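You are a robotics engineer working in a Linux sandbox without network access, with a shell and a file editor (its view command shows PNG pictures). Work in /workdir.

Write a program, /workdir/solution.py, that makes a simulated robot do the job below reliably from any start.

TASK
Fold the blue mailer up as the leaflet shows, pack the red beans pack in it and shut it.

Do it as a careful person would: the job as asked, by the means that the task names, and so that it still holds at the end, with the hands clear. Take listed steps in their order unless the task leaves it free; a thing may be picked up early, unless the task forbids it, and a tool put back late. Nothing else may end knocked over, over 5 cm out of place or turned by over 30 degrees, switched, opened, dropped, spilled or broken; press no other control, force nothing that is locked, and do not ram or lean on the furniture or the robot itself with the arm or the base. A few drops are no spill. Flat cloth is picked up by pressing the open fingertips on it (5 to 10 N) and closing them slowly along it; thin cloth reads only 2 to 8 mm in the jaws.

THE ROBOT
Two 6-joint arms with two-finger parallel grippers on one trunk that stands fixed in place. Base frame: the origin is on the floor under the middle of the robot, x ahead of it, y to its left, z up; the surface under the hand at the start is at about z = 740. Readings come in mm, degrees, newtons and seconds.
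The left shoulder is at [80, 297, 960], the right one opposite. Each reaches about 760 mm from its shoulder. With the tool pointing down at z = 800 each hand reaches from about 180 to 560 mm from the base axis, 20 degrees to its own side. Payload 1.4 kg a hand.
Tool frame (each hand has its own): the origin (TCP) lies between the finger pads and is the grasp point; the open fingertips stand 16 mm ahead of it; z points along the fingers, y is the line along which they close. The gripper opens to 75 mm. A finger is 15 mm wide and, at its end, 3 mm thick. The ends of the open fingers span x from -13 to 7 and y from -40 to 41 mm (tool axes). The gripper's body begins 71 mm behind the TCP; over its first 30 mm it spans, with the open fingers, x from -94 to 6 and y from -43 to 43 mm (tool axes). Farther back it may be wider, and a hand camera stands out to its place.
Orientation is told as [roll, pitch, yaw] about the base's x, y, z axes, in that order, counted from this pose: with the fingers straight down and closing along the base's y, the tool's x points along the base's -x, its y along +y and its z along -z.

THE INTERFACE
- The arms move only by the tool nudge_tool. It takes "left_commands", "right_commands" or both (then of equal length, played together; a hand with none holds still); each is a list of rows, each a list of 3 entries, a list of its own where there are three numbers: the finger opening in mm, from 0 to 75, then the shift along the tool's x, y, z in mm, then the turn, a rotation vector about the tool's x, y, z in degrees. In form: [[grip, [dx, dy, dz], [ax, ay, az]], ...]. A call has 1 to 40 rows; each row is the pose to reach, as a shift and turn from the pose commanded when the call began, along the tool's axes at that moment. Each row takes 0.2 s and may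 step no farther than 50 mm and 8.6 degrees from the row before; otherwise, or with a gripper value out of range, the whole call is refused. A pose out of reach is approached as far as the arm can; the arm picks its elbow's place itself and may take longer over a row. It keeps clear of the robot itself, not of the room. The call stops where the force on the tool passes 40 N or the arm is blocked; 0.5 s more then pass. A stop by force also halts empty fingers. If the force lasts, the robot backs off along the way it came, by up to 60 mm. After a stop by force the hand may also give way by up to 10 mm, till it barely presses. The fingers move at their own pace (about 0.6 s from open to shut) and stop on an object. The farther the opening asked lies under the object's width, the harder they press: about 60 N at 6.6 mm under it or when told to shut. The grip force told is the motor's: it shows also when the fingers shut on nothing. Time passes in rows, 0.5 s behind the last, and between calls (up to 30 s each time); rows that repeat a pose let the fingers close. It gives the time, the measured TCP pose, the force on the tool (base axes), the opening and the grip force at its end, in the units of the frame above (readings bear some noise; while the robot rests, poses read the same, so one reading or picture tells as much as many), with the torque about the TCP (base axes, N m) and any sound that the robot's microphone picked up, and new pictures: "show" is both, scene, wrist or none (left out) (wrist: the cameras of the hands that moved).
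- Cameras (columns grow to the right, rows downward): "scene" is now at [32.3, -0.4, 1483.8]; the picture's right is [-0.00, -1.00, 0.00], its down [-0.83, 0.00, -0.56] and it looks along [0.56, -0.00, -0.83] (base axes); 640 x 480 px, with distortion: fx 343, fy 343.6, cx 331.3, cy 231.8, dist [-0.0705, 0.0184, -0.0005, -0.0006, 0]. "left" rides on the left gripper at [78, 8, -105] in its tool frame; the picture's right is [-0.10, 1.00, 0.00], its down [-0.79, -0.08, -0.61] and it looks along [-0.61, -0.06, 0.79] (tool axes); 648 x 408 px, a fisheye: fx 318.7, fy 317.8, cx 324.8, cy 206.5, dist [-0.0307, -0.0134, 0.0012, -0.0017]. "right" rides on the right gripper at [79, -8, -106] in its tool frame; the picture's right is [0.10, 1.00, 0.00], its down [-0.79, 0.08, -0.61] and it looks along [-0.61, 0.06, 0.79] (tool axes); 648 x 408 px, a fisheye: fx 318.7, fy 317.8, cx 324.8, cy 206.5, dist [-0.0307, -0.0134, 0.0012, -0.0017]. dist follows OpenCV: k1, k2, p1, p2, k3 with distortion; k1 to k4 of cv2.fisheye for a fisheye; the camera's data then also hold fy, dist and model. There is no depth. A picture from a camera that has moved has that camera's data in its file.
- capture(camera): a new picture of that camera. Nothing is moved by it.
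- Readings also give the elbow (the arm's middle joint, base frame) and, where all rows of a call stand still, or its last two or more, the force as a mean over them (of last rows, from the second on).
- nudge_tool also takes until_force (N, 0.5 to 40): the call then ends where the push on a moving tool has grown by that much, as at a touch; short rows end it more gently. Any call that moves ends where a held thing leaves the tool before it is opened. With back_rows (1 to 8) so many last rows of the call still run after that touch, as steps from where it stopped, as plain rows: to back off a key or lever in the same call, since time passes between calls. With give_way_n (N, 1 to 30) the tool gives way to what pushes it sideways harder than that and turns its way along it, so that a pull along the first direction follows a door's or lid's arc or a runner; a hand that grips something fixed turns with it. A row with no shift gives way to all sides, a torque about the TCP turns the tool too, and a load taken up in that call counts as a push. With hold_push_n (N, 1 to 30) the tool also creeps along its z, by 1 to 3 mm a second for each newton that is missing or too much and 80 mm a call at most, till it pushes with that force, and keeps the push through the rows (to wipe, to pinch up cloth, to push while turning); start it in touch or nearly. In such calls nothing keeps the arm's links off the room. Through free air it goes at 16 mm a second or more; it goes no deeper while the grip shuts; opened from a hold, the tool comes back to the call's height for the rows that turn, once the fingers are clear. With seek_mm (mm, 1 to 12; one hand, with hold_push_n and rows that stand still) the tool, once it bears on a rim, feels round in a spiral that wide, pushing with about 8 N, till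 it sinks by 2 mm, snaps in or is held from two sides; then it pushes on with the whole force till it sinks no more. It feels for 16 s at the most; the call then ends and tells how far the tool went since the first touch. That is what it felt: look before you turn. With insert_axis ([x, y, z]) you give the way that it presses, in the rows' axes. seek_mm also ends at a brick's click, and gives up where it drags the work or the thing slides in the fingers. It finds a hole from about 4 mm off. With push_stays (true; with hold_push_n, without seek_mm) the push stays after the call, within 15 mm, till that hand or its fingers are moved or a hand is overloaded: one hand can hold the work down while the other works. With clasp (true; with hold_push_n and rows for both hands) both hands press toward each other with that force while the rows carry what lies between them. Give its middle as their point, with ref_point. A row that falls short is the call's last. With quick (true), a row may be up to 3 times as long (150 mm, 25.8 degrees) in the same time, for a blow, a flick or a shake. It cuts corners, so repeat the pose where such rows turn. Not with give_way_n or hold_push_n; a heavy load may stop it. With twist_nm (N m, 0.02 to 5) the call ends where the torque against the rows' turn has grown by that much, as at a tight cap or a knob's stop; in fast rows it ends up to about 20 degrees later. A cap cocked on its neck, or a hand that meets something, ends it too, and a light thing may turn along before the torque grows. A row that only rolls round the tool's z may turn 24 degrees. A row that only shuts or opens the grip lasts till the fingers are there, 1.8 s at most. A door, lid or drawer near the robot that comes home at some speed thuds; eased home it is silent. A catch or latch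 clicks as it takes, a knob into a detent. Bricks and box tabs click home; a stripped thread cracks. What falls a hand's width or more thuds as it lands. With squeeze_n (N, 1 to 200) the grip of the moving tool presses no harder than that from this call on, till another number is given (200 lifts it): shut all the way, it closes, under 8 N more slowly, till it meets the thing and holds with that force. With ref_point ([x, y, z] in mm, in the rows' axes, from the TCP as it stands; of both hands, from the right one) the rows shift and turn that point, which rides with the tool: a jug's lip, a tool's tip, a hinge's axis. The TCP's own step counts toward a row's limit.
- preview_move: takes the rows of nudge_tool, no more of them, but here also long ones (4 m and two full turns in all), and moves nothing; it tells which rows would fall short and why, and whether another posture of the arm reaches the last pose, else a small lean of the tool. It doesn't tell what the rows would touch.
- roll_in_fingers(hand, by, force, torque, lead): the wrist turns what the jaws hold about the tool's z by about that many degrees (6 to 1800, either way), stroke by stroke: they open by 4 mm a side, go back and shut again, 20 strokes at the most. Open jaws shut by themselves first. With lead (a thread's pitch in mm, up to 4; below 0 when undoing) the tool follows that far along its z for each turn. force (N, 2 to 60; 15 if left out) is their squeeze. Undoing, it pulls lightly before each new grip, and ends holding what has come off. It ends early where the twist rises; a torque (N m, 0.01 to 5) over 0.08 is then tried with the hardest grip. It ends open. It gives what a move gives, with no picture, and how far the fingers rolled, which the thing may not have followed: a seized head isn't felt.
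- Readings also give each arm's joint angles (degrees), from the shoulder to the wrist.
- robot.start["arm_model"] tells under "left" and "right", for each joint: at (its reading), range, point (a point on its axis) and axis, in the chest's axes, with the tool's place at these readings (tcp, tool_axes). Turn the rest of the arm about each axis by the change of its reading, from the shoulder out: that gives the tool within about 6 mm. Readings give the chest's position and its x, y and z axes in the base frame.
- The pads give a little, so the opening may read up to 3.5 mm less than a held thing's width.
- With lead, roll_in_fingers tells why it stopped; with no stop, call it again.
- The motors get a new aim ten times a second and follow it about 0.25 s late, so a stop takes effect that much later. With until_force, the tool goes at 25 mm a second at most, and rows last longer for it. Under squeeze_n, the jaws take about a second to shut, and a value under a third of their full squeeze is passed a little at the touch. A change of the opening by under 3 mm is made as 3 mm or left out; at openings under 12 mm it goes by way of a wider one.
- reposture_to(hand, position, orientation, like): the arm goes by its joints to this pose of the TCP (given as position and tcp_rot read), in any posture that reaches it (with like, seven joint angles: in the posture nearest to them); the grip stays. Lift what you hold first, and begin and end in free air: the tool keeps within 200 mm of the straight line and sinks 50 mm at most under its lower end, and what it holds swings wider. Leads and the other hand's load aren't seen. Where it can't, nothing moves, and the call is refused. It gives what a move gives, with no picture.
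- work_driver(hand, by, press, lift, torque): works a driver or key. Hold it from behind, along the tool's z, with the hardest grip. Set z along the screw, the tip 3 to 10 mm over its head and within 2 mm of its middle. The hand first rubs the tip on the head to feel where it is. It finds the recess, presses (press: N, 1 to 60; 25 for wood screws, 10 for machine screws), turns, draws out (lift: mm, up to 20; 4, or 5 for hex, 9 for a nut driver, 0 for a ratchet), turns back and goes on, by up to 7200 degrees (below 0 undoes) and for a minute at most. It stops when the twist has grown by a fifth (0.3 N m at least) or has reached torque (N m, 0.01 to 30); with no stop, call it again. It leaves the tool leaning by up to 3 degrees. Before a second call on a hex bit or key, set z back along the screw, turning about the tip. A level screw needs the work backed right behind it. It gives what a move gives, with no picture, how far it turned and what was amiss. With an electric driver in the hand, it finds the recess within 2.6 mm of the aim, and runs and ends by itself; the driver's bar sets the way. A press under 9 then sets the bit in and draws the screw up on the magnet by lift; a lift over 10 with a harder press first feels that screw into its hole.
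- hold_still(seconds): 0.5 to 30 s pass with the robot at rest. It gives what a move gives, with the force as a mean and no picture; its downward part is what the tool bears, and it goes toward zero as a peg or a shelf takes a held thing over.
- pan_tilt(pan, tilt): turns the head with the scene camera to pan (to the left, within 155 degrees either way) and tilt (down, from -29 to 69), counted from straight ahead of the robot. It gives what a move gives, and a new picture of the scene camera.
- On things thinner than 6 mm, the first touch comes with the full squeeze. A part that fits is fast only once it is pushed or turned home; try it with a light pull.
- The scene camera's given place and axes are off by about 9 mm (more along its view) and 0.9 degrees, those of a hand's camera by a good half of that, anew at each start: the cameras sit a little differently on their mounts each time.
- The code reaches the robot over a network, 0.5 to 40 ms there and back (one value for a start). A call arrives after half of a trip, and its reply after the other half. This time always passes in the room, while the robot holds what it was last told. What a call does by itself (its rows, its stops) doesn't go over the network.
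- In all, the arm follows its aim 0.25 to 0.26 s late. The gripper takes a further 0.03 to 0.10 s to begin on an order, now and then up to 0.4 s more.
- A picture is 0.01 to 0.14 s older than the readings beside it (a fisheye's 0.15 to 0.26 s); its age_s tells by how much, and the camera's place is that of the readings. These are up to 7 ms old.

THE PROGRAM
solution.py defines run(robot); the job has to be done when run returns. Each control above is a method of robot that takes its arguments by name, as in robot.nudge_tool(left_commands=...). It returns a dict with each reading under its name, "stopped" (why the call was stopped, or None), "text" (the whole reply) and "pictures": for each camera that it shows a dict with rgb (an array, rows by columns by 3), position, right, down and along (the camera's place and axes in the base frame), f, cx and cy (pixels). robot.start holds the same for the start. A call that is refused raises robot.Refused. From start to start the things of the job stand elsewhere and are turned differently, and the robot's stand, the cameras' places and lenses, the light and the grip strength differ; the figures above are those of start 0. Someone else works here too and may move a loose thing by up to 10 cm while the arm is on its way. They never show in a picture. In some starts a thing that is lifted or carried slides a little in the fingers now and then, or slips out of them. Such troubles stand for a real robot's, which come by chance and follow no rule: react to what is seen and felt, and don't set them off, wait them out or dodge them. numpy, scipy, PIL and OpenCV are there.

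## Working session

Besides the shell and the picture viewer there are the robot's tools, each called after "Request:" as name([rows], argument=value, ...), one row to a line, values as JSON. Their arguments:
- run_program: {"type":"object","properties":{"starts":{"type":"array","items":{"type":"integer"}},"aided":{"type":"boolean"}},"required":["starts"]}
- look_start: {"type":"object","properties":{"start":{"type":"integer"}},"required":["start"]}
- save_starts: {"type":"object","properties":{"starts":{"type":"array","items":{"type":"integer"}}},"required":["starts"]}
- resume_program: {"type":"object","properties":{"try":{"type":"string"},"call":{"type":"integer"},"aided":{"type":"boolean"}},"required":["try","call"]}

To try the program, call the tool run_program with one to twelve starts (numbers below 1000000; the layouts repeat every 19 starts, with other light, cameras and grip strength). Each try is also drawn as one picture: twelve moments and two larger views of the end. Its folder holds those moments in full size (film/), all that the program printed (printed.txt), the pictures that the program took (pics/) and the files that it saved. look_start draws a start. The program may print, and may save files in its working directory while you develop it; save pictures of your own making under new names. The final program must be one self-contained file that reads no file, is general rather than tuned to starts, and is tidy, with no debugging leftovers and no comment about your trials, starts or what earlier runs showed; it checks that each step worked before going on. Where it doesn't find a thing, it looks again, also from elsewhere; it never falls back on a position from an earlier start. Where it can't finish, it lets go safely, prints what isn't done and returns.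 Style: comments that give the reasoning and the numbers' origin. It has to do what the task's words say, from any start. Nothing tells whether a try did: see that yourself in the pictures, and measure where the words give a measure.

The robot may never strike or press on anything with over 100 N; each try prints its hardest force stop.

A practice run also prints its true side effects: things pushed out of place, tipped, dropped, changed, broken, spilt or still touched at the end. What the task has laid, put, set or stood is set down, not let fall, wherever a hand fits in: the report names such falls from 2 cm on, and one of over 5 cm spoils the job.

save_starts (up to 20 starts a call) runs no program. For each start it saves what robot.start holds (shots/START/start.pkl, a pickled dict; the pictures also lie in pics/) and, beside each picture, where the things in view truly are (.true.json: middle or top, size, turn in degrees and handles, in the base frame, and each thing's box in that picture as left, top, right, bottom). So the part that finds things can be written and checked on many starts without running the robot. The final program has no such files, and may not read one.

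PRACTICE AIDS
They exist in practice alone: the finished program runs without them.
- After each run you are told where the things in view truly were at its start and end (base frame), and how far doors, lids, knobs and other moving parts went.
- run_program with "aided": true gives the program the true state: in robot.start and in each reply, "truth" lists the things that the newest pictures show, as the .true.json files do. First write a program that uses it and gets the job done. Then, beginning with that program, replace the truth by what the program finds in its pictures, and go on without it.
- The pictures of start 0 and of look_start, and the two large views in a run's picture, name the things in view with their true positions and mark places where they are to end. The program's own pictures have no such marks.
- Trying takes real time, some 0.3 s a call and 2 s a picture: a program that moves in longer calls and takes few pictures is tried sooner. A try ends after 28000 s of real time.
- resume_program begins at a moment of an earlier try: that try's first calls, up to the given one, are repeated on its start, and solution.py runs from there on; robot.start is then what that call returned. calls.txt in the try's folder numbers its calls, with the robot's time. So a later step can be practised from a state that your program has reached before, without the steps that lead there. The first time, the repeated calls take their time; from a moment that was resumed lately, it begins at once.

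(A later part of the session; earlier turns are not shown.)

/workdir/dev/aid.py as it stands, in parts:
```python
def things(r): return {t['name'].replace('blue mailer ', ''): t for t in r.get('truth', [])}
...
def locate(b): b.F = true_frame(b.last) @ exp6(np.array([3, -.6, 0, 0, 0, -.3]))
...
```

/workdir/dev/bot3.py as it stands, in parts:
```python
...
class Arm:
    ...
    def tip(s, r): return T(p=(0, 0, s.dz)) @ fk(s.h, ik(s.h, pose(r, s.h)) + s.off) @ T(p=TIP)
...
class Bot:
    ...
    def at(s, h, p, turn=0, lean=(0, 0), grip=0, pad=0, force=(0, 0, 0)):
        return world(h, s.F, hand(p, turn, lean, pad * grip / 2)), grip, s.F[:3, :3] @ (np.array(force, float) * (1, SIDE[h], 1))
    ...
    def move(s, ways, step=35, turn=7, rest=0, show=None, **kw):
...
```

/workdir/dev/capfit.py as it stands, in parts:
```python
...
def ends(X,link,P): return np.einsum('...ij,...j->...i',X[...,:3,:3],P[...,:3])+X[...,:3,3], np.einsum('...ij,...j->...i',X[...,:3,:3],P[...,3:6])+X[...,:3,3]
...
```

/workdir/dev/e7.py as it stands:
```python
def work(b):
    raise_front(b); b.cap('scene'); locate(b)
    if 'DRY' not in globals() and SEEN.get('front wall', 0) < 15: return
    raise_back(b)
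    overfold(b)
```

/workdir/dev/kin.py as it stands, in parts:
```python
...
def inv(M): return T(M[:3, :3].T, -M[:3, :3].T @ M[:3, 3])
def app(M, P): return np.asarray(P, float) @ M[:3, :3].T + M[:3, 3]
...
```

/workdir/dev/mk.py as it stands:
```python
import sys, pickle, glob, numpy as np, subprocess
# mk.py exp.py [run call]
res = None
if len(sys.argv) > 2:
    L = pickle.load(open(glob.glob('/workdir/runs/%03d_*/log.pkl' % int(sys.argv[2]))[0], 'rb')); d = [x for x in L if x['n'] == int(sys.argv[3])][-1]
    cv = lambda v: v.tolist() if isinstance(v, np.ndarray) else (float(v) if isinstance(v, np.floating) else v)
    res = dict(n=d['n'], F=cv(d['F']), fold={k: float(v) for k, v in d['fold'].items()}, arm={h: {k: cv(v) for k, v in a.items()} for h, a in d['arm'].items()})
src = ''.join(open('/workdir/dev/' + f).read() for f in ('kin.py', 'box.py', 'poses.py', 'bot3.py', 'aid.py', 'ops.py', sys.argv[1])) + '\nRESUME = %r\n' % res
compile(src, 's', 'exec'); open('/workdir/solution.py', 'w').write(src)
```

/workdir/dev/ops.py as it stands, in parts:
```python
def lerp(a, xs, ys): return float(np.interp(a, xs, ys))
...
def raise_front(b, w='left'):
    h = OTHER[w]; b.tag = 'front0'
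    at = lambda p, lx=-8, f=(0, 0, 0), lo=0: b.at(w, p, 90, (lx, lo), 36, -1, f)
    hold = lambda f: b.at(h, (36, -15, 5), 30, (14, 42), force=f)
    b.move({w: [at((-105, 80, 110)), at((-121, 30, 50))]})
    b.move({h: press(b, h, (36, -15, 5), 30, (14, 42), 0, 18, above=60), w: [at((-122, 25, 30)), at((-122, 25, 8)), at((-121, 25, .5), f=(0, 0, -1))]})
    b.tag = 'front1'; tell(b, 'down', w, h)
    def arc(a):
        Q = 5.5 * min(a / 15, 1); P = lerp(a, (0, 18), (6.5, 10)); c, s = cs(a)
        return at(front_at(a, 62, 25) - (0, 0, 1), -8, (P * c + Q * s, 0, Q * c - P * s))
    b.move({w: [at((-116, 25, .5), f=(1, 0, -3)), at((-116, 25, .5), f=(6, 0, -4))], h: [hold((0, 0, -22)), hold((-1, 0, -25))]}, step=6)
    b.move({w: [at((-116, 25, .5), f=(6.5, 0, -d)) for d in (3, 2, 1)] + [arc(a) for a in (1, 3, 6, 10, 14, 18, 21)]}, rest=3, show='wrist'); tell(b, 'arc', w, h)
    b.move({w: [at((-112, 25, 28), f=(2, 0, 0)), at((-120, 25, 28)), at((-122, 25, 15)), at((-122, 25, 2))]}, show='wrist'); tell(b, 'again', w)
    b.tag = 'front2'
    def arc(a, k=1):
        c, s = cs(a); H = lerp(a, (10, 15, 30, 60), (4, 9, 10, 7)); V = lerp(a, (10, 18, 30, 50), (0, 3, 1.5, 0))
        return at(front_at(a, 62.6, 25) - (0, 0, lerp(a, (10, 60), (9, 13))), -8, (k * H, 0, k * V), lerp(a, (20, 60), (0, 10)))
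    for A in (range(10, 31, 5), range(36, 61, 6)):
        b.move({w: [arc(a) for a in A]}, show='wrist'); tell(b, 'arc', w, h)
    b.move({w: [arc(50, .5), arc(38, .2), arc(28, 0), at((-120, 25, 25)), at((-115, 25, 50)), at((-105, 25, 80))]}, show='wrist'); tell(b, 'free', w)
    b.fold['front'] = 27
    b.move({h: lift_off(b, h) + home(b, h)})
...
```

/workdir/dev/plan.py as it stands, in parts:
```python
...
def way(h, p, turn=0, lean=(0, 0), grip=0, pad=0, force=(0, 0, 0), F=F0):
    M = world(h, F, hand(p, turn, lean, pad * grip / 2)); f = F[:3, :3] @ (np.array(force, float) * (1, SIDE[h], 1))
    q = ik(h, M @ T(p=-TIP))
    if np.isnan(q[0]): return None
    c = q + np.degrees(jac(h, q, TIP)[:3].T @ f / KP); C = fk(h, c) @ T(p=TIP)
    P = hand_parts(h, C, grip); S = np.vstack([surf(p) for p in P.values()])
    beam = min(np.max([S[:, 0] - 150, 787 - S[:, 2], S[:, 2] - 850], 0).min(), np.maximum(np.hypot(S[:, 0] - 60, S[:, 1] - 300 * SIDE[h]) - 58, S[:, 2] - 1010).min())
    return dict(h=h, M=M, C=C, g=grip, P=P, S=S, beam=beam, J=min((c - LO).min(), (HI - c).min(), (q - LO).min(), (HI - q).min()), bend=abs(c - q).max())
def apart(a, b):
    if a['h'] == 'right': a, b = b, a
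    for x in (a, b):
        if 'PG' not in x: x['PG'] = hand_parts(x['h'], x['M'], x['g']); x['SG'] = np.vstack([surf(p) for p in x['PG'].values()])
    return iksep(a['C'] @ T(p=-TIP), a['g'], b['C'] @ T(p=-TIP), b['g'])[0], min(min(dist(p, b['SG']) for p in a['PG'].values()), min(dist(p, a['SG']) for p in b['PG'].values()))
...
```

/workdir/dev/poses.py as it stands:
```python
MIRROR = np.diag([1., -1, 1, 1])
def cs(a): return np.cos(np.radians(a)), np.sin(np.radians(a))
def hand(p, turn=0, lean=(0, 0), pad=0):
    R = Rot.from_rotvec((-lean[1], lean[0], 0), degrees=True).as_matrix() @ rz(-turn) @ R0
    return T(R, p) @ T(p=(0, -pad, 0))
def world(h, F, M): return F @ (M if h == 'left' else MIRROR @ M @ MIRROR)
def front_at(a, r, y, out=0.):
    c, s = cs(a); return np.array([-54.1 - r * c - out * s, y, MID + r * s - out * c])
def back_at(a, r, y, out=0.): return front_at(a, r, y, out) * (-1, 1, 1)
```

```bash
cd /workdir/dev; python3 - <<'EOF'
from plan import *
import itertools
for yp in (25,):
    def arc(a,H,V,lo=0,dz=1):
        return way('left',front_at(a,62.6,yp)-(0,0,dz),90,(-8,lo),36,-1,(H,0,V))
    W=[arc(0,5,-3),arc(21,10,2),arc(35,9,1,5,10),arc(60,7,0,15,13),arc(40,0,0,15,-10)]
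    for dy in (35,55):
      res=[]
      for x,t,lx,ly in itertools.product((34,),(30,60,90),(5,15,25),(20,30,40)):
        H=way('right',(x,-yp+dy,3),t,(lx,ly),0,0,(-2,0,-30))
        if H is None or H['J']<8: continue
        res.append((*np.min([apart(H,w) for w in W],0),x,dy,t,lx,ly,H['bend'],H['J']))
      for r in sorted([r for r in res if r[0]>24 and r[1]>18],key=lambda r:r[7])[:4]: print('  ',np.array(r))
EOF
```

```text
   [26.  44.  34.  35.  90.  15.  40.  14.3 47.3]
   [32.  23.9 34.  35.  30.   5.  40.  16.6 52.9]
   [28.  56.7 34.  35.  60.  15.  40.  16.9 46.9]
   [27.  32.4 34.  35.  30.  15.  40.  20.  46.5]
   [25.  43.1 34.  55.  90.  15.  30.  10.7 47.4]
   [27.  52.2 34.  55.  60.  15.  30.  13.4 46.7]
   [29.  48.2 34.  55.  60.   5.  40.  13.5 53. ]
   [37.  26.4 34.  55.  30.   5.  30.  13.6 56.8]
```

```bash
cd /workdir/dev; python3 - <<'EOF'
s=open('ops.py').read()
s=s.replace("(36, -15, 5), 30, (14, 42)","(32, 20, 5), 60, (10, 37)").replace("lerp(a, (0, 18), (6.5, 10))","lerp(a, (0, 20), (4.5, 9.5))").replace("f=(6, 0, -4))], h: [hold((0, 0, -22)), hold((-1, 0, -25))]","f=(4.5, 0, -3))], h: [hold((-1.5, 0, -29))]").replace("f=(6.5, 0, -d)) for d in (3, 2, 1)]","f=(4.5, 0, -d)) for d in (2, 1)]").replace("0, 18, above=60)","0, 27, above=60)").replace("lerp(a, (20, 60), (0, 10))","lerp(a, (20, 60), (0, 15))")
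s=s.replace("w: [at((-122, 25, 30)), at((-122, 25, 8)), at((-121, 25, .5), f=(0, 0, -1))]})","w: [at((-122, 25, 30)), at((-122, 25, 8)), at((-121, 25, .5), f=(0, 0, -1))]})")
open('ops.py','w').write(s)
EOF
python3 mk.py e7.py 18 8 && python3 dry.py
```

```text
real 0
sim time 75
front0 l n27 J41: tip/front 2@19
front0 r n17 J50: 
front1 l n17 J46: tip/front -2@0, finW-l4b/other 20@10, l4c-fore/other 21@9
front1 r n2 J52: 
front2 l n17 J40: tip/front 0@0, l4c-elbow/other 7@16, l4c-fore/other 22@3, finW-l4b/other 23@6
front2 r n18 J47: l4c-elbow/other 12@0
tip l n12 J42: tip/front -4@10, fing/front -1@10
under r n16 J35: fing/tuck 0@15
untip l n10 J42: tip/front -4@0, fing/front -1@0
side l n16 J24: tip/innerL -0@9
over r n31 J39: 
to front r n20 J41: tip/front 1@19
fover r n22 J43: tip/front -1@0, fing/other 22@14
away r n20 J46: 
away l n20 J24: tip/innerL -0@0
```

Request:
resume_program(try="018_start18", call=8, aided=true)

```text
start 18: the program ran to its end; ended at 37 s after 10 calls; force stops 0; side effects: none; picture: runs/028_start18/film.png
truly, at the start (base frame, mm): blue mailer middle [321.0, 96.0, 741.0], turned -74.0 degrees; red beans pack middle [412.0, -306.0, 758.0], turned -111.0 degrees; blue mailer inside top [325.0, 97.0, 743.0], turned -74.0 degrees; carrying knob middle [332.0, -491.0, 755.0], turned -90.0 degrees; blue mailer left outer wall middle [287.0, 221.0, 741.0], turned to -0.0 degrees (shut 90.0, open 0.0); toothpick cup middle [352.0, -571.0, 774.0], turned -90.0 degrees; blue mailer front wall middle [239.0, 73.0, 741.0], turned to 0.0 degrees (shut 90.0, open 0.0); blue mailer left front ear middle [209.0, 188.0, 741.0], turned to -0.0 degrees (shut 90.0, open 0.0); blue mailer back wall middle [404.0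, 119.0, 741.0], turned to -0.0 degrees (shut 90.0, open 0.0); blue mailer left back ear middle [371.0, 233.0, 741.0], turned to 0.0 degrees (shut 90.0, open 0.0); blue mailer left wall top middle [277.0, 255.0, 741.0], turned to 0.0 degrees (shut 90.0, open 0.0); cayenne shaker middle [422.0, -501.0, 774.0], turned -90.0 degrees; blue mailer left inner wall middle [268.0, 288.0, 741.0], turned to 0.0 degrees (shut 90.0, open 0.0); blue mailer right outer wall middle [356.0, -29.0, 741.0], turned to -0.0 degrees (shut 90.0, open 0.0); blue mailer lid middle [485.0, 141.0, 741.0], turned to -0.0 degrees (shut 90.0, open 0.0); blue mailer left lid wing middle [455.0, 247.0, 741.0], turned to 0.0 degrees (shut 90.0, open 0.0)
truly, at the end (base frame, mm): blue mailer middle [337.0, 61.0, 741.0], turned -89.0 degrees; red beans pack middle [412.0, -306.0, 758.0], turned -111.0 degrees; blue mailer inside top [341.0, 61.0, 743.0], turned -89.0 degrees; blue mailer front wall middle [251.0, 60.0, 742.0], turned to 0.0 degrees (shut 90.0, open 0.0); blue mailer left front ear middle [251.0, 179.0, 742.0], turned to 0.0 degrees (shut 90.0, open 0.0); blue mailer left outer wall middle [335.0, 191.0, 742.0], turned to 0.0 degrees (shut 90.0, open 0.0); blue mailer right front ear middle [254.0, -59.0, 742.0], turned to 0.0 degrees (shut 90.0, open 0.0); blue mailer right inner wall middle [339.0, -138.0, 742.0], turned to 0.0 degrees (shut 90.0, open 0.0); blue mailer right wall top middle [339.0, -104.0, 742.0], turned to 0.1 degrees (shut 90.0, open 0.0); blue mailer left wall top middle [334.0, 226.0, 742.0], turned to 0.1 degrees (shut 90.0, open 0.0); blue mailer right outer wall middle [338.0, -69.0, 742.0], turned to 0.0 degrees (shut 90.0, open 0.0); blue mailer back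 wall middle [422.0, 63.0, 742.0], turned to 0.0 degrees (shut 90.0, open 0.0); blue mailer left inner wall middle [334.0, 260.0, 742.0], turned to -0.0 degrees (shut 90.0, open 0.0); blue mailer left back ear middle [419.0, 181.0, 742.0], turned to 0.0 degrees (shut 90.0, open 0.0); blue mailer right back ear middle [422.0, -56.0, 742.0], turned to 0.0 degrees (shut 90.0, open 0.0); blue mailer lid middle [506.0, 64.0, 742.0], turned to -0.0 degrees (shut 90.0, open 0.0)
truly, parts that move: blue mailer left outer wall turns from 90 (shut) to 0 (open) degrees: -0 at the start, -0 to -0 on the way, 0 at the end; blue mailer front wall turns from 90 (shut) to 0 (open) degrees: 0 at the start, 0 to 0.1 on the way, 0 at the end; blue mailer left front ear turns from 90 (shut) to 0 (open) degrees: -0 at the start, -0 to -0 on the way, 0 at the end; blue mailer back wall turns from 90 (shut) to 0 (open) degrees: -0 at the start, -0 to -0 on the way, 0 at the end; blue mailer left back ear turns from 90 (shut) to 0 (open) degrees: 0 at the start, 0 to 0 on the way, 0 at the end; blue mailer left wall top turns from 90 (shut) to 0 (open) degrees: 0 at the start, 0 to 0.1 on the way, 0.1 at the end; blue mailer left inner wall turns from 90 (shut) to 0 (open) degrees: 0 at the start, 0 to 0 on the way, -0 at the end; blue mailer right outer wall turns from 90 (shut) to 0 (open) degrees: -0 at the start, -0 to -0 on the way, 0 at the end
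10 down l(-104 27 3) e(-1 2 -0) F(0 -0 3) r(26 28 -2) e(-6 8 -7) F(0 0 28) | M(336 61 741)1 t0 
12 arc l(-33 2 49) e(61 -23 24) F(0 -1 -1) r(23 28 -5) e(-9 8 -10) F(1 -2 29) | M(337 61 741)1 t0 
13 again l(-104 29 4) e(1 4 -0) F(1 -2 1) | 
14 arc l(-33 4 47) e(58 -21 23) F(-0 -2 0) r(22 28 -5) e(-10 8 -10) F(3 -2 29) | 
15 arc l(-23 10 62) e(45 -15 17) F(1 -3 -1) r(22 28 -5) e(-10 8 -10) F(2 -1 29) | 
16 free l(-87 25 82) e(0 0 -0) F(-0 -1 -2) | 
real 36
```

```bash
cd /workdir/dev
cat > e8.py <<'EOF'
def work(b):
    w, h = 'left', 'right'; b.tag = 'x'
    hold = lambda f: b.at(h, (32, 20, 5), 60, (10, 37), force=f)
    b.move({h: [hold((-1.5, 0, -29))]})
    for P, ph, down in ((4, 8, 3), (6, 8, 3), (4, 3, 3), (4, 3, 10), (6, 3, 10), (8, 8, 3), (8, 3, 8)):
        g = {3: 75, 8: 36}[ph]
        at = lambda p, f=(0, 0, 0): b.at(w, p, 90, (-ph, 0), g, -1, f)
        b.move({w: [at((-121, 25, 12)), at((-121, 25, 6)), at((-121, 25, .5), f=(0, 0, -1)), at((-116, 25, .5), f=(1, 0, -3)), at((-116, 25, .5), f=(P, 0, -3)), at((-116, 25, .5), f=(P, 0, -down))]})
        def arc(a):
            Q = 5 * min(a / 15, 1); c, s = cs(a)
            return at(front_at(a, 62, 25) - (0, 0, 1), (P * c + Q * s, 0, Q * c - P * s))
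        out = ''
        for A in ((2, 4, 6), (8,), (10,), (12,), (14,), (16,), (18,), (21,)):
            b.move({w: [arc(a) for a in A]}); p = app(inv(b.F) @ b.arm[w].tip(b.last), (0, -g / 2, 0)); f = b.last[w + '_ft_force']
            out += ' | %.0f %.1f F%.0f %.0f' % (p[0], p[2], -f[0], -f[2])
            if p[0] > -100: break
        b.move({w: [at((-116, 25, 24), (1, 0, 0)), at((-121, 25, 24))]}, show='wrist'); locate(b); t = things(b.last)
        print((P, ph, down), out, 'rest', t['front wall']['now'], t['blue mailer']['centre'][:2])
        if t['front wall']['now'] > 3: break
EOF
python3 mk.py e8.py 28 10
```

```text
(no output)
```

Request:
resume_program(try="028_start18", call=10, aided=true)

```text
start 18: the program ran to its end; ended at 52 s after 28 calls; force stops 0; side effects: kit box is still touched; kit box front is still touched; picture: runs/029_start18/film.png
truly, at the start (base frame, mm): blue mailer middle [321.0, 96.0, 741.0], turned -74.0 degrees; red beans pack middle [412.0, -306.0, 758.0], turned -111.0 degrees; blue mailer inside top [325.0, 97.0, 743.0], turned -74.0 degrees; carrying knob middle [332.0, -491.0, 755.0], turned -90.0 degrees; blue mailer left outer wall middle [287.0, 221.0, 741.0], turned to -0.0 degrees (shut 90.0, open 0.0); toothpick cup middle [352.0, -571.0, 774.0], turned -90.0 degrees; blue mailer front wall middle [239.0, 73.0, 741.0], turned to 0.0 degrees (shut 90.0, open 0.0); blue mailer left front ear middle [209.0, 188.0, 741.0], turned to -0.0 degrees (shut 90.0, open 0.0); blue mailer back wall middle [404.0, 119.0, 741.0], turned to -0.0 degrees (shut 90.0, open 0.0); blue mailer left back ear middle [371.0, 233.0, 741.0], turned to 0.0 degrees (shut 90.0, open 0.0); blue mailer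 left wall top middle [277.0, 255.0, 741.0], turned to 0.0 degrees (shut 90.0, open 0.0); cayenne shaker middle [422.0, -501.0, 774.0], turned -90.0 degrees; blue mailer left inner wall middle [268.0, 288.0, 741.0], turned to 0.0 degrees (shut 90.0, open 0.0); blue mailer right outer wall middle [356.0, -29.0, 741.0], turned to -0.0 degrees (shut 90.0, open 0.0); blue mailer lid middle [485.0, 141.0, 741.0], turned to -0.0 degrees (shut 90.0, open 0.0); blue mailer left lid wing middle [455.0, 247.0, 741.0], turned to 0.0 degrees (shut 90.0, open 0.0)
truly, at the end (base frame, mm): blue mailer middle [336.0, 61.0, 741.0], turned -89.0 degrees; red beans pack middle [412.0, -306.0, 758.0], turned -111.0 degrees; blue mailer inside top [340.0, 61.0, 743.0], turned -89.0 degrees; blue mailer front wall middle [251.0, 59.0, 746.0], turned to 8.7 degrees (shut 90.0, open 0.0); blue mailer back wall middle [421.0, 63.0, 742.0], turned to 0.0 degrees (shut 90.0, open 0.0); blue mailer left front ear middle [250.0, 178.0, 746.0], turned to 0.0 degrees (shut 90.0, open 0.0); blue mailer right back ear middle [422.0, -56.0, 742.0], turned to 0.0 degrees (shut 90.0, open 0.0); blue mailer right outer wall middle [338.0, -69.0, 741.0], turned to 0.0 degrees (shut 90.0, open 0.0); blue mailer left outer wall middle [333.0, 191.0, 741.0], turned to -0.0 degrees (shut 90.0, open 0.0); blue mailer right wall top middle [339.0, -104.0, 742.0], turned to 0.1 degrees (shut 90.0, open 0.0); blue mailer lid middle [505.0, 65.0, 742.0], turned to -0.0 degrees (shut 90.0, open 0.0); blue mailer right front ear middle [254.0, -59.0, 746.0], turned to 0.0 degrees (shut 90.0, open 0.0); blue mailer right lid wing middle [508.0, -46.0, 742.0], turned to 0.0 degrees (shut 90.0, open 0.0); blue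 mailer left back ear middle [417.0, 182.0, 742.0], turned to 0.0 degrees (shut 90.0, open 0.0); blue mailer left wall top middle [332.0, 226.0, 742.0], turned to 0.1 degrees (shut 90.0, open 0.0); blue mailer right inner wall middle [340.0, -138.0, 742.0], turned to -0.0 degrees (shut 90.0, open 0.0)
truly, parts that move: blue mailer left outer wall turns from 90 (shut) to 0 (open) degrees: -0 at the start, -0 to -0 on the way, -0 at the end; blue mailer front wall turns from 90 (shut) to 0 (open) degrees: 0 at the start, 0 to 9.2 on the way, 8.7 at the end; blue mailer left front ear turns from 90 (shut) to 0 (open) degrees: -0 at the start, -0 to -0 on the way, 0 at the end; blue mailer back wall turns from 90 (shut) to 0 (open) degrees: -0 at the start, -0 to -0 on the way, 0 at the end; blue mailer left back ear turns from 90 (shut) to 0 (open) degrees: 0 at the start, 0 to 0 on the way, 0 at the end; blue mailer left wall top turns from 90 (shut) to 0 (open) degrees: 0 at the start, 0 to 0.1 on the way, 0.1 at the end; blue mailer left inner wall turns from 90 (shut) to 0 (open) degrees: 0 at the start, 0 to 0 on the way, 0 at the end; blue mailer right outer wall turns from 90 (shut) to 0 (open) degrees: -0 at the start, -0 to -0 on the way, 0 at the end
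(4, 8, 3)  | -113 7.8 F5 4 | -102 12.7 F1 2 | -88 21.0 F0 2 rest 0.0 [336.0, 61.0]
(6, 8, 3)  | -113 6.7 F8 3 | -113 9.7 F5 5 | -112 11.0 F8 5 | -83 23.8 F1 1 rest -0.0 [336.0, 61.0]
(4, 3, 3)  | -114 6.9 F5 4 | -102 12.0 F-0 4 | -87 17.6 F0 2 rest 0.2 [336.0, 61.0]
(4, 3, 10)  | -114 6.4 F4 4 | -113 8.3 F4 5 | -91 16.3 F-0 1 rest 0.1 [336.0, 61.0]
37 x left hand out of reach, approached as far as the arm can: row 1 (row 1: the arm would meet the other arm; short by 4.0 mm and 0.0 degrees)
TROUBLE x: short
38 end l(-75 24 12) e(2 -1 -4) F(-6 -0 -3) r(22 28 -5) e(-10 8 -10) F(2 -1 29) | M(336 61 741)1 t0 fw=9 
real 65
```

```bash
cd /workdir; ls; ls dev; wc -l dev/*.py
```

```text
__pycache__
dev
pics
runs
shots
solution.py
start0
aid.py
all0.png
all1.png
avg.npy
base0.py
bot.py
bot2.py
bot3.py
box.py
cal18.pkl
capfit.py
caps.pkl
caps.py
dry.py
e1.py
e2.py
e3.py
e4.py
e5.py
e6.py
e7.py
e8.py
geo.py
handpic.py
kin.py
lay.py
leaf.png
lg.py
mk.py
mk.sh
ops.py
over.py
p.sh
plan.py
poses.py
t.py
util.py
v.png
vis.py
   31 dev/aid.py
   26 dev/base0.py
   49 dev/bot.py
   78 dev/bot2.py
   67 dev/bot3.py
   25 dev/box.py
   49 dev/capfit.py
   21 dev/caps.py
   44 dev/dry.py
   24 dev/e1.py
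   26 dev/e2.py
   35 dev/e3.py
   14 dev/e4.py
   11 dev/e5.py
   26 dev/e6.py
    5 dev/e7.py
   19 dev/e8.py
   76 dev/geo.py
   19 dev/handpic.py
   77 dev/kin.py
   18 dev/lay.py
   14 dev/lg.py
    9 dev/mk.py
   72 dev/ops.py
   11 dev/over.py
   20 dev/plan.py
    9 dev/poses.py
   11 dev/t.py
   17 dev/util.py
   50 dev/vis.py
  953 total
```

```bash
cd /workdir/dev; cat kin.py box.py poses.py bot3.py
```

```text
import numpy as np, cv2
from scipy.spatial.transform import Rotation as Rot
np.set_printoptions(suppress=True, precision=1, linewidth=200)
R0 = np.diag([-1., 1., -1.])
def rpy(r, p, y): return Rot.from_euler('xyz', [r, p, y], degrees=True).as_matrix() @ R0
def torpy(R): return Rot.from_matrix(R @ R0).as_euler('xyz', degrees=True)
def rx(a): c, s = np.cos(np.radians(a)), np.sin(np.radians(a)); return np.array([[1, 0, 0], [0, c, -s], [0, s, c]])
def ry(a): c, s = np.cos(np.radians(a)), np.sin(np.radians(a)); return np.array([[c, 0, s], [0, 1, 0], [-s, 0, c]])
def rz(a): c, s = np.cos(np.radians(a)), np.sin(np.radians(a)); return np.array([[c, -s, 0], [s, c, 0], [0, 0, 1]])
def T(R=np.eye(3), p=(0, 0, 0)):
    M = np.eye(4); M[:3, :3] = R; M[:3, 3] = p; return M
def inv(M): return T(M[:3, :3].T, -M[:3, :3].T @ M[:3, 3])
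def app(M, P): return np.asarray(P, float) @ M[:3, :3].T + M[:3, 3]
def exp6(v): return T(Rot.from_rotvec(v[3:], degrees=True).as_matrix(), v[:3])
def log6(M): return np.r_[M[:3, 3], Rot.from_matrix(M[:3, :3]).as_rotvec(degrees=True)]
SIDE = {'left': 1., 'right': -1.}
LO = np.array([-148, -88, 2, -88, 2, -118.]); HI = np.array([173, 118, 175, 88, 178, 118.])
G = dict(z=960., r=20., a=264., b=245., c=60., d=73.9, e=166.4, f=44.)
def links(h, q, G=G):
    s = SIDE[h]
    A = T(rz(-s * q[0]), (60, 300 * s, G['z']))
    B = A @ T(ry(q[1]), (G['r'], 0, 0))
    C = B @ T(ry(q[2]), (0, 0, G['a']))
    D = C @ T(ry(q[3]), (-G['c'], 0, G['b']))
    E = D @ T(rx(-s * (q[4] - 90)), (0, 0, G['d']))
    F = E @ T(rz(-s * q[5]))
    return [A, B, C, D, E, F, F @ T(p=(G['f'], 0, G['e']))]
def fk(h, q): return links(h, q)[-1]
def ik(h, M):
    s = SIDE[h]
    W = app(M, (-G['f'], 0, -G['e'])) - (60, 300 * s, G['z'])
    yaw = np.degrees(np.arctan2(W[1], W[0])); Ra = rz(-yaw)
    W = Ra @ W; z = Ra @ M[:3, 2]
    q5 = 90 + s * np.degrees(np.arcsin(np.clip(z[1], -1, 1)))
    tot = np.degrees(np.arctan2(z[0], z[2])) % 360
    u = W[0] - G['r'] - G['d'] * np.sin(np.radians(tot)); v = W[2] - G['d'] * np.cos(np.radians(tot))
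    L2 = np.hypot(G['b'], G['c']); c = (u * u + v * v - G['a'] ** 2 - L2 ** 2) / (2 * G['a'] * L2)
    if abs(c) > 1: return np.full(6, np.nan)
    el = np.arccos(c)
    q2 = np.degrees(np.arctan2(u, v) - np.arctan2(L2 * np.sin(el), G['a'] + L2 * np.cos(el)))
    q3 = np.degrees(el + np.arctan2(G['c'], G['b']))
    Rr = (ry(tot) @ rx(-s * (q5 - 90))).T @ Ra @ M[:3, :3]
    return np.array([-s * yaw, q2, q3, tot - q2 - q3, q5, -s * np.degrees(np.arctan2(Rr[1, 0], Rr[0, 0]))])
def margin(h, M):
    q = ik(h, M)
    return -99. if np.isnan(q[0]) else float(min((q - LO).min(), (HI - q).min()))
def joints(r, h): return np.array(r[h + '_joint angles'], float)[[0, 1, 3, 4, 5, 6]]
def pose(r, h): return T(rpy(*r[h + '_tcp_rot']), r[h + '_position'])
def campose(c):
    U, _, V = np.linalg.svd(np.c_[c['right'], c['down'], c['along']]); return T(U @ V, c['position'])
def project(c, C, P):
    X = app(inv(C), P); k = c['dist']
    if c['model'] == 'fisheye':
        r = np.hypot(X[..., 0], X[..., 1]) + 1e-9; t = np.arctan2(r, X[..., 2]); t2 = np.minimum(t * t, 2.2)
        m = t * (1 + t2 * (k[0] + t2 * (k[1] + t2 * (k[2] + t2 * k[3])))) / r
        x, y = X[..., 0] * m, X[..., 1] * m
    else:
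        zz = np.maximum(X[..., 2], 1.); a, b = X[..., 0] / zz, X[..., 1] / zz; r2 = np.minimum(a * a + b * b, 3.)
        m = 1 + r2 * (k[0] + r2 * (k[1] + r2 * k[4]))
        x = a * m + 2 * k[2] * a * b + k[3] * (r2 + 2 * a * a); y = b * m + k[2] * (r2 + 2 * b * b) + 2 * k[3] * a * b
    return np.stack([c['cx'] + c['f'] * x, c['cy'] + c['fy'] * y], -1)
def rays(c, uv):
    uv = np.asarray(uv, float).reshape(-1, 2); x = (uv[:, 0] - c['cx']) / c['f']; y = (uv[:, 1] - c['cy']) / c['fy']; k = c['dist']
    if c['model'] == 'fisheye':
        d = np.hypot(x, y) + 1e-9; t = d.copy()
        for _ in range(8): t2 = t * t; t = d / (1 + t2 * (k[0] + t2 * (k[1] + t2 * (k[2] + t2 * k[3]))))
        return np.c_[np.sin(t) * x / d, np.sin(t) * y / d, np.cos(t)]
    u = cv2.undistortPoints(np.c_[x, y].reshape(-1, 1, 2), np.eye(3), np.array(k, float)).reshape(-1, 2)
    v = np.c_[u, np.ones(len(u))]; return v / np.linalg.norm(v, axis=1, keepdims=True)
def onplane(c, C, uv, z):
    d = rays(c, uv) @ C[:3, :3].T; return C[:3, 3] + d * ((z - C[2, 3]) / d[:, 2])[:, None]
AXIS = [2, 1, 1, 1, 0, 2]
def jac(h, q, point=(0, 0, 0)):
    L = links(h, q); s = SIDE[h]; p = app(L[-1], point); J = np.zeros((6, 6))
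    for i, sg in enumerate([-s, 1, 1, 1, -s, -s]):
        a = L[i][:3, AXIS[i]] * sg; J[:3, i] = np.cross(a, p - L[i][:3, 3]) / 1000; J[3:, i] = a
    return J
MID = 1.4
def whole(half): return half + [(x, -y) for x, y in half[::-1]]
EAR = [(57.5, 94.8), (114.2, 94.8), (114.2, 97.5), (112.9, 119.7), (98.7, 144.4), (61.3, 144.4)]
PANELS = {
    'floor': (None, None, whole([(-54.1, 98.2), (54.1, 98.2)])),
    'front': ('floor', ('-x', -54.1), whole([(-54.1, 94.8), (-116.7, 94.8), (-116.7, 11), (-113, 9.5), (-108, 5), (-106.7, .1)])),
    'back': ('floor', ('+x', 54.1), whole([(54.1, 94.8), (116.9, 94.8)])),
    'lid': ('back', ('+x', 116.9), whole([(116.9, 86.8), (221, 86.8)])),
    'tuck': ('lid', ('+x', 221), whole([(221, 82), (258, 81.8), (267.5, 78.7), (274.2, 71.7), (277.5, 62)]))}
for s, t in ((1, 'L'), (-1, 'R')):
    for name, parent, y, outline in (
            ('fear', 'front', 94.8, [(-x, y) for x, y in EAR]), ('bear', 'back', 94.8, EAR),
            ('wing', 'lid', 86.8, [(119.5, 86.8), (123.7, 101.8), (130.9, 113.2), (141.7, 124.5), (163.5, 140.2), (195.5, 140.3), (214.6, 86.8)]),
            ('outer', 'floor', 98.2, [(-55, 98.2), (-55, 161.2), (55, 161.2), (55, 98.2)]),
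            ('top', 'outer' + t, 161.2, [(-52, 161.2), (-51, 168.1), (51, 168.1), (52, 161.2)]),
            ('inner', 'top' + t, 168.1, [(-51, 168.1), (-47.9, 228.5), (47.9, 228.5), (51, 168.1)])):
        PANELS[name + t] = (parent, ('+y' if s > 0 else '-y', s * y), [(a, s * b) for a, b in outline])
def frames(fold):
    out = {}
    for name, (parent, hinge, _) in PANELS.items():
        if parent is None: out[name] = np.eye(4); continue
        way, where = hinge; a = fold.get(name, 0.) * (1 if way[0] == '+' else -1)
        R, p = (ry(-a), np.array([where, 0, MID])) if way[1] == 'x' else (rx(a), np.array([0, where, MID]))
        out[name] = out[parent] @ T(R, p - R @ p)
    return out
MIRROR = np.diag([1., -1, 1, 1])
def cs(a): return np.cos(np.radians(a)), np.sin(np.radians(a))
def hand(p, turn=0, lean=(0, 0), pad=0):
    R = Rot.from_rotvec((-lean[1], lean[0], 0), degrees=True).as_matrix() @ rz(-turn) @ R0
    return T(R, p) @ T(p=(0, -pad, 0))
def world(h, F, M): return F @ (M if h == 'left' else MIRROR @ M @ MIRROR)
def front_at(a, r, y, out=0.):
    c, s = cs(a); return np.array([-54.1 - r * c - out * s, y, MID + r * s - out * c])
def back_at(a, r, y, out=0.): return front_at(a, r, y, out) * (-1, 1, 1)
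import time, pickle
HANDS = ('left', 'right')
OTHER = {'left': 'right', 'right': 'left'}
TIP = np.array([0.5, 0, 16.])
LAG = np.array([.22, .7, .6, .42, .42, .38])
KP = np.array([80, 80, 80, 10, 10, 10.])
class Trouble(Exception): pass
def between(A, B, t):
    return T(A[:3, :3] @ Rot.from_rotvec(t * Rot.from_matrix(A[:3, :3].T @ B[:3, :3]).as_rotvec()).as_matrix(), A[:3, 3] + t * (B[:3, 3] - A[:3, 3]))
def gap(A, B):
    v = log6(inv(A) @ B); return np.linalg.norm(v[:3]), np.linalg.norm(v[3:])
class Arm:
    def __init__(s, h, r):
        s.h = h; s.cmd = pose(r, h); s.off = np.zeros(6); s.grip = float(r[h + '_opening']); s.way = np.zeros(6); s.trim = np.zeros(6); s.dz = 0.
        s.goal = s.tip(r); s.force = np.zeros(3)
    def tip(s, r): return T(p=(0, 0, s.dz)) @ fk(s.h, ik(s.h, pose(r, s.h)) + s.off) @ T(p=TIP)
    def joints(s, M): return ik(s.h, T(p=(0, 0, -s.dz)) @ M @ T(p=-TIP))
    def command(s, M, force):
        q = s.joints(M); way = np.clip(s.way + (q - s.joints(s.goal)) / .15, -1, 1)
        c = q - s.off + LAG * way + s.trim + np.degrees(jac(s.h, q, TIP)[:3].T @ force / KP)
        if np.isnan(c).any() or min((c - LO).min(), (HI - c).min()) < .5: raise Trouble('out of reach %s %s %s' % (s.h, M[:3, 3], c))
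        s.way, s.goal, s.force = way, M, force
        return fk(s.h, c)
class Bot:
    def __init__(s, robot):
        s.r = robot; s.last = robot.start; s.log = []; s.n = 0; s.F = np.eye(4); s.fold = {}; s.tag = 'start'
        s.arm = {h: Arm(h, s.last) for h in HANDS}
    def call(s, name, **kw):
        r = getattr(s.r, name)(**kw); s.n += 1; s.last = {**s.last, 'stopped': None, 'pictures': {}, **r}
        for l in r['text'].split('\n'):
            if 'short' in l or 'sound' in l: print(s.n, s.tag, l)
        return s.last
    def note(s):
        d = {k: v for k, v in s.last.items() if k != 'text'}
        d.update(arm={h: dict(vars(a)) for h, a in s.arm.items()}, tag=s.tag, n=s.n, F=s.F.copy(), fold=dict(s.fold)); s.log.append(d)
    def save(s): pickle.dump(s.log, open('log.pkl', 'wb'))
    def cap(s, cam): r = s.call('capture', camera=cam); s.note(); return r['pictures'][cam]
    def wait(s, t): s.call('hold_still', seconds=t); s.note()
    def at(s, h, p, turn=0, lean=(0, 0), grip=0, pad=0, force=(0, 0, 0)):
        return world(h, s.F, hand(p, turn, lean, pad * grip / 2)), grip, s.F[:3, :3] @ (np.array(force, float) * (1, SIDE[h], 1))
    def trace(s, h, M, grip, cmd): pass
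    def move(s, ways, step=35, turn=7, rest=0, show=None, **kw):
        m = max(len(w) for w in ways.values())
        ways = {h: [(s.arm[h].goal, s.arm[h].grip, s.arm[h].force)] + list(w) + [w[-1]] * (m - len(w)) for h, w in ways.items()}
        rows = {h: [(s.arm[h].cmd, s.arm[h].grip)] for h in ways}
        for i in range(m):
            n = max(int(np.ceil(max(*np.divide(gap(w[i][0], w[i + 1][0]), (step, turn)), np.linalg.norm(w[i + 1][2] - w[i][2]) / 4, .1))) for w in ways.values())
            for k in range(1, n + 1):
                new = {}
                for h, w in ways.items():
                    (A, ga, fa), (B, gb, fb) = w[i], w[i + 1]; M = between(A, B, k / n); g = ga + (gb - ga) * k / n
                    new[h] = s.arm[h].command(M, fa + (fb - fa) * k / n), g; s.arm[h].grip = gb; s.trace(h, M, g, new[h][0])
                parts = max(int(np.ceil(max(*np.divide(gap(rows[h][-1][0], new[h][0]), (49, 8.4)), .1))) for h in ways)
                for h in ways:
                    A = rows[h][-1][0]; rows[h] += [(between(A, new[h][0], j / parts), new[h][1]) for j in range(1, parts + 1)]
        rows = {h: r[1:] + r[-1:] * rest for h, r in rows.items()}; count = len(next(iter(rows.values())))
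        for a in range(0, count, 40):
            args = {h + '_commands': [[float(g), v[:3].tolist(), v[3:].tolist()] for v, g in ((log6(inv(s.arm[h].cmd) @ M), g) for M, g in r[a:a + 40])] for h, r in rows.items()}
            if show and a + 40 >= count: args['show'] = show
            r = s.call('nudge_tool', **args, **kw)
            for h in rows: s.arm[h].cmd = rows[h][a:a + 40][-1][0] if not r['stopped'] else pose(r, h)
            if r['stopped']:
                for h in rows: s.arm[h].goal = s.arm[h].tip(r); s.arm[h].force = np.zeros(3)
            s.note()
            if r['stopped']: raise Trouble('%s: %s' % (s.tag, r['stopped']))
            if 'short by' in r['text']: raise Trouble('%s: short' % s.tag)
        return r
```

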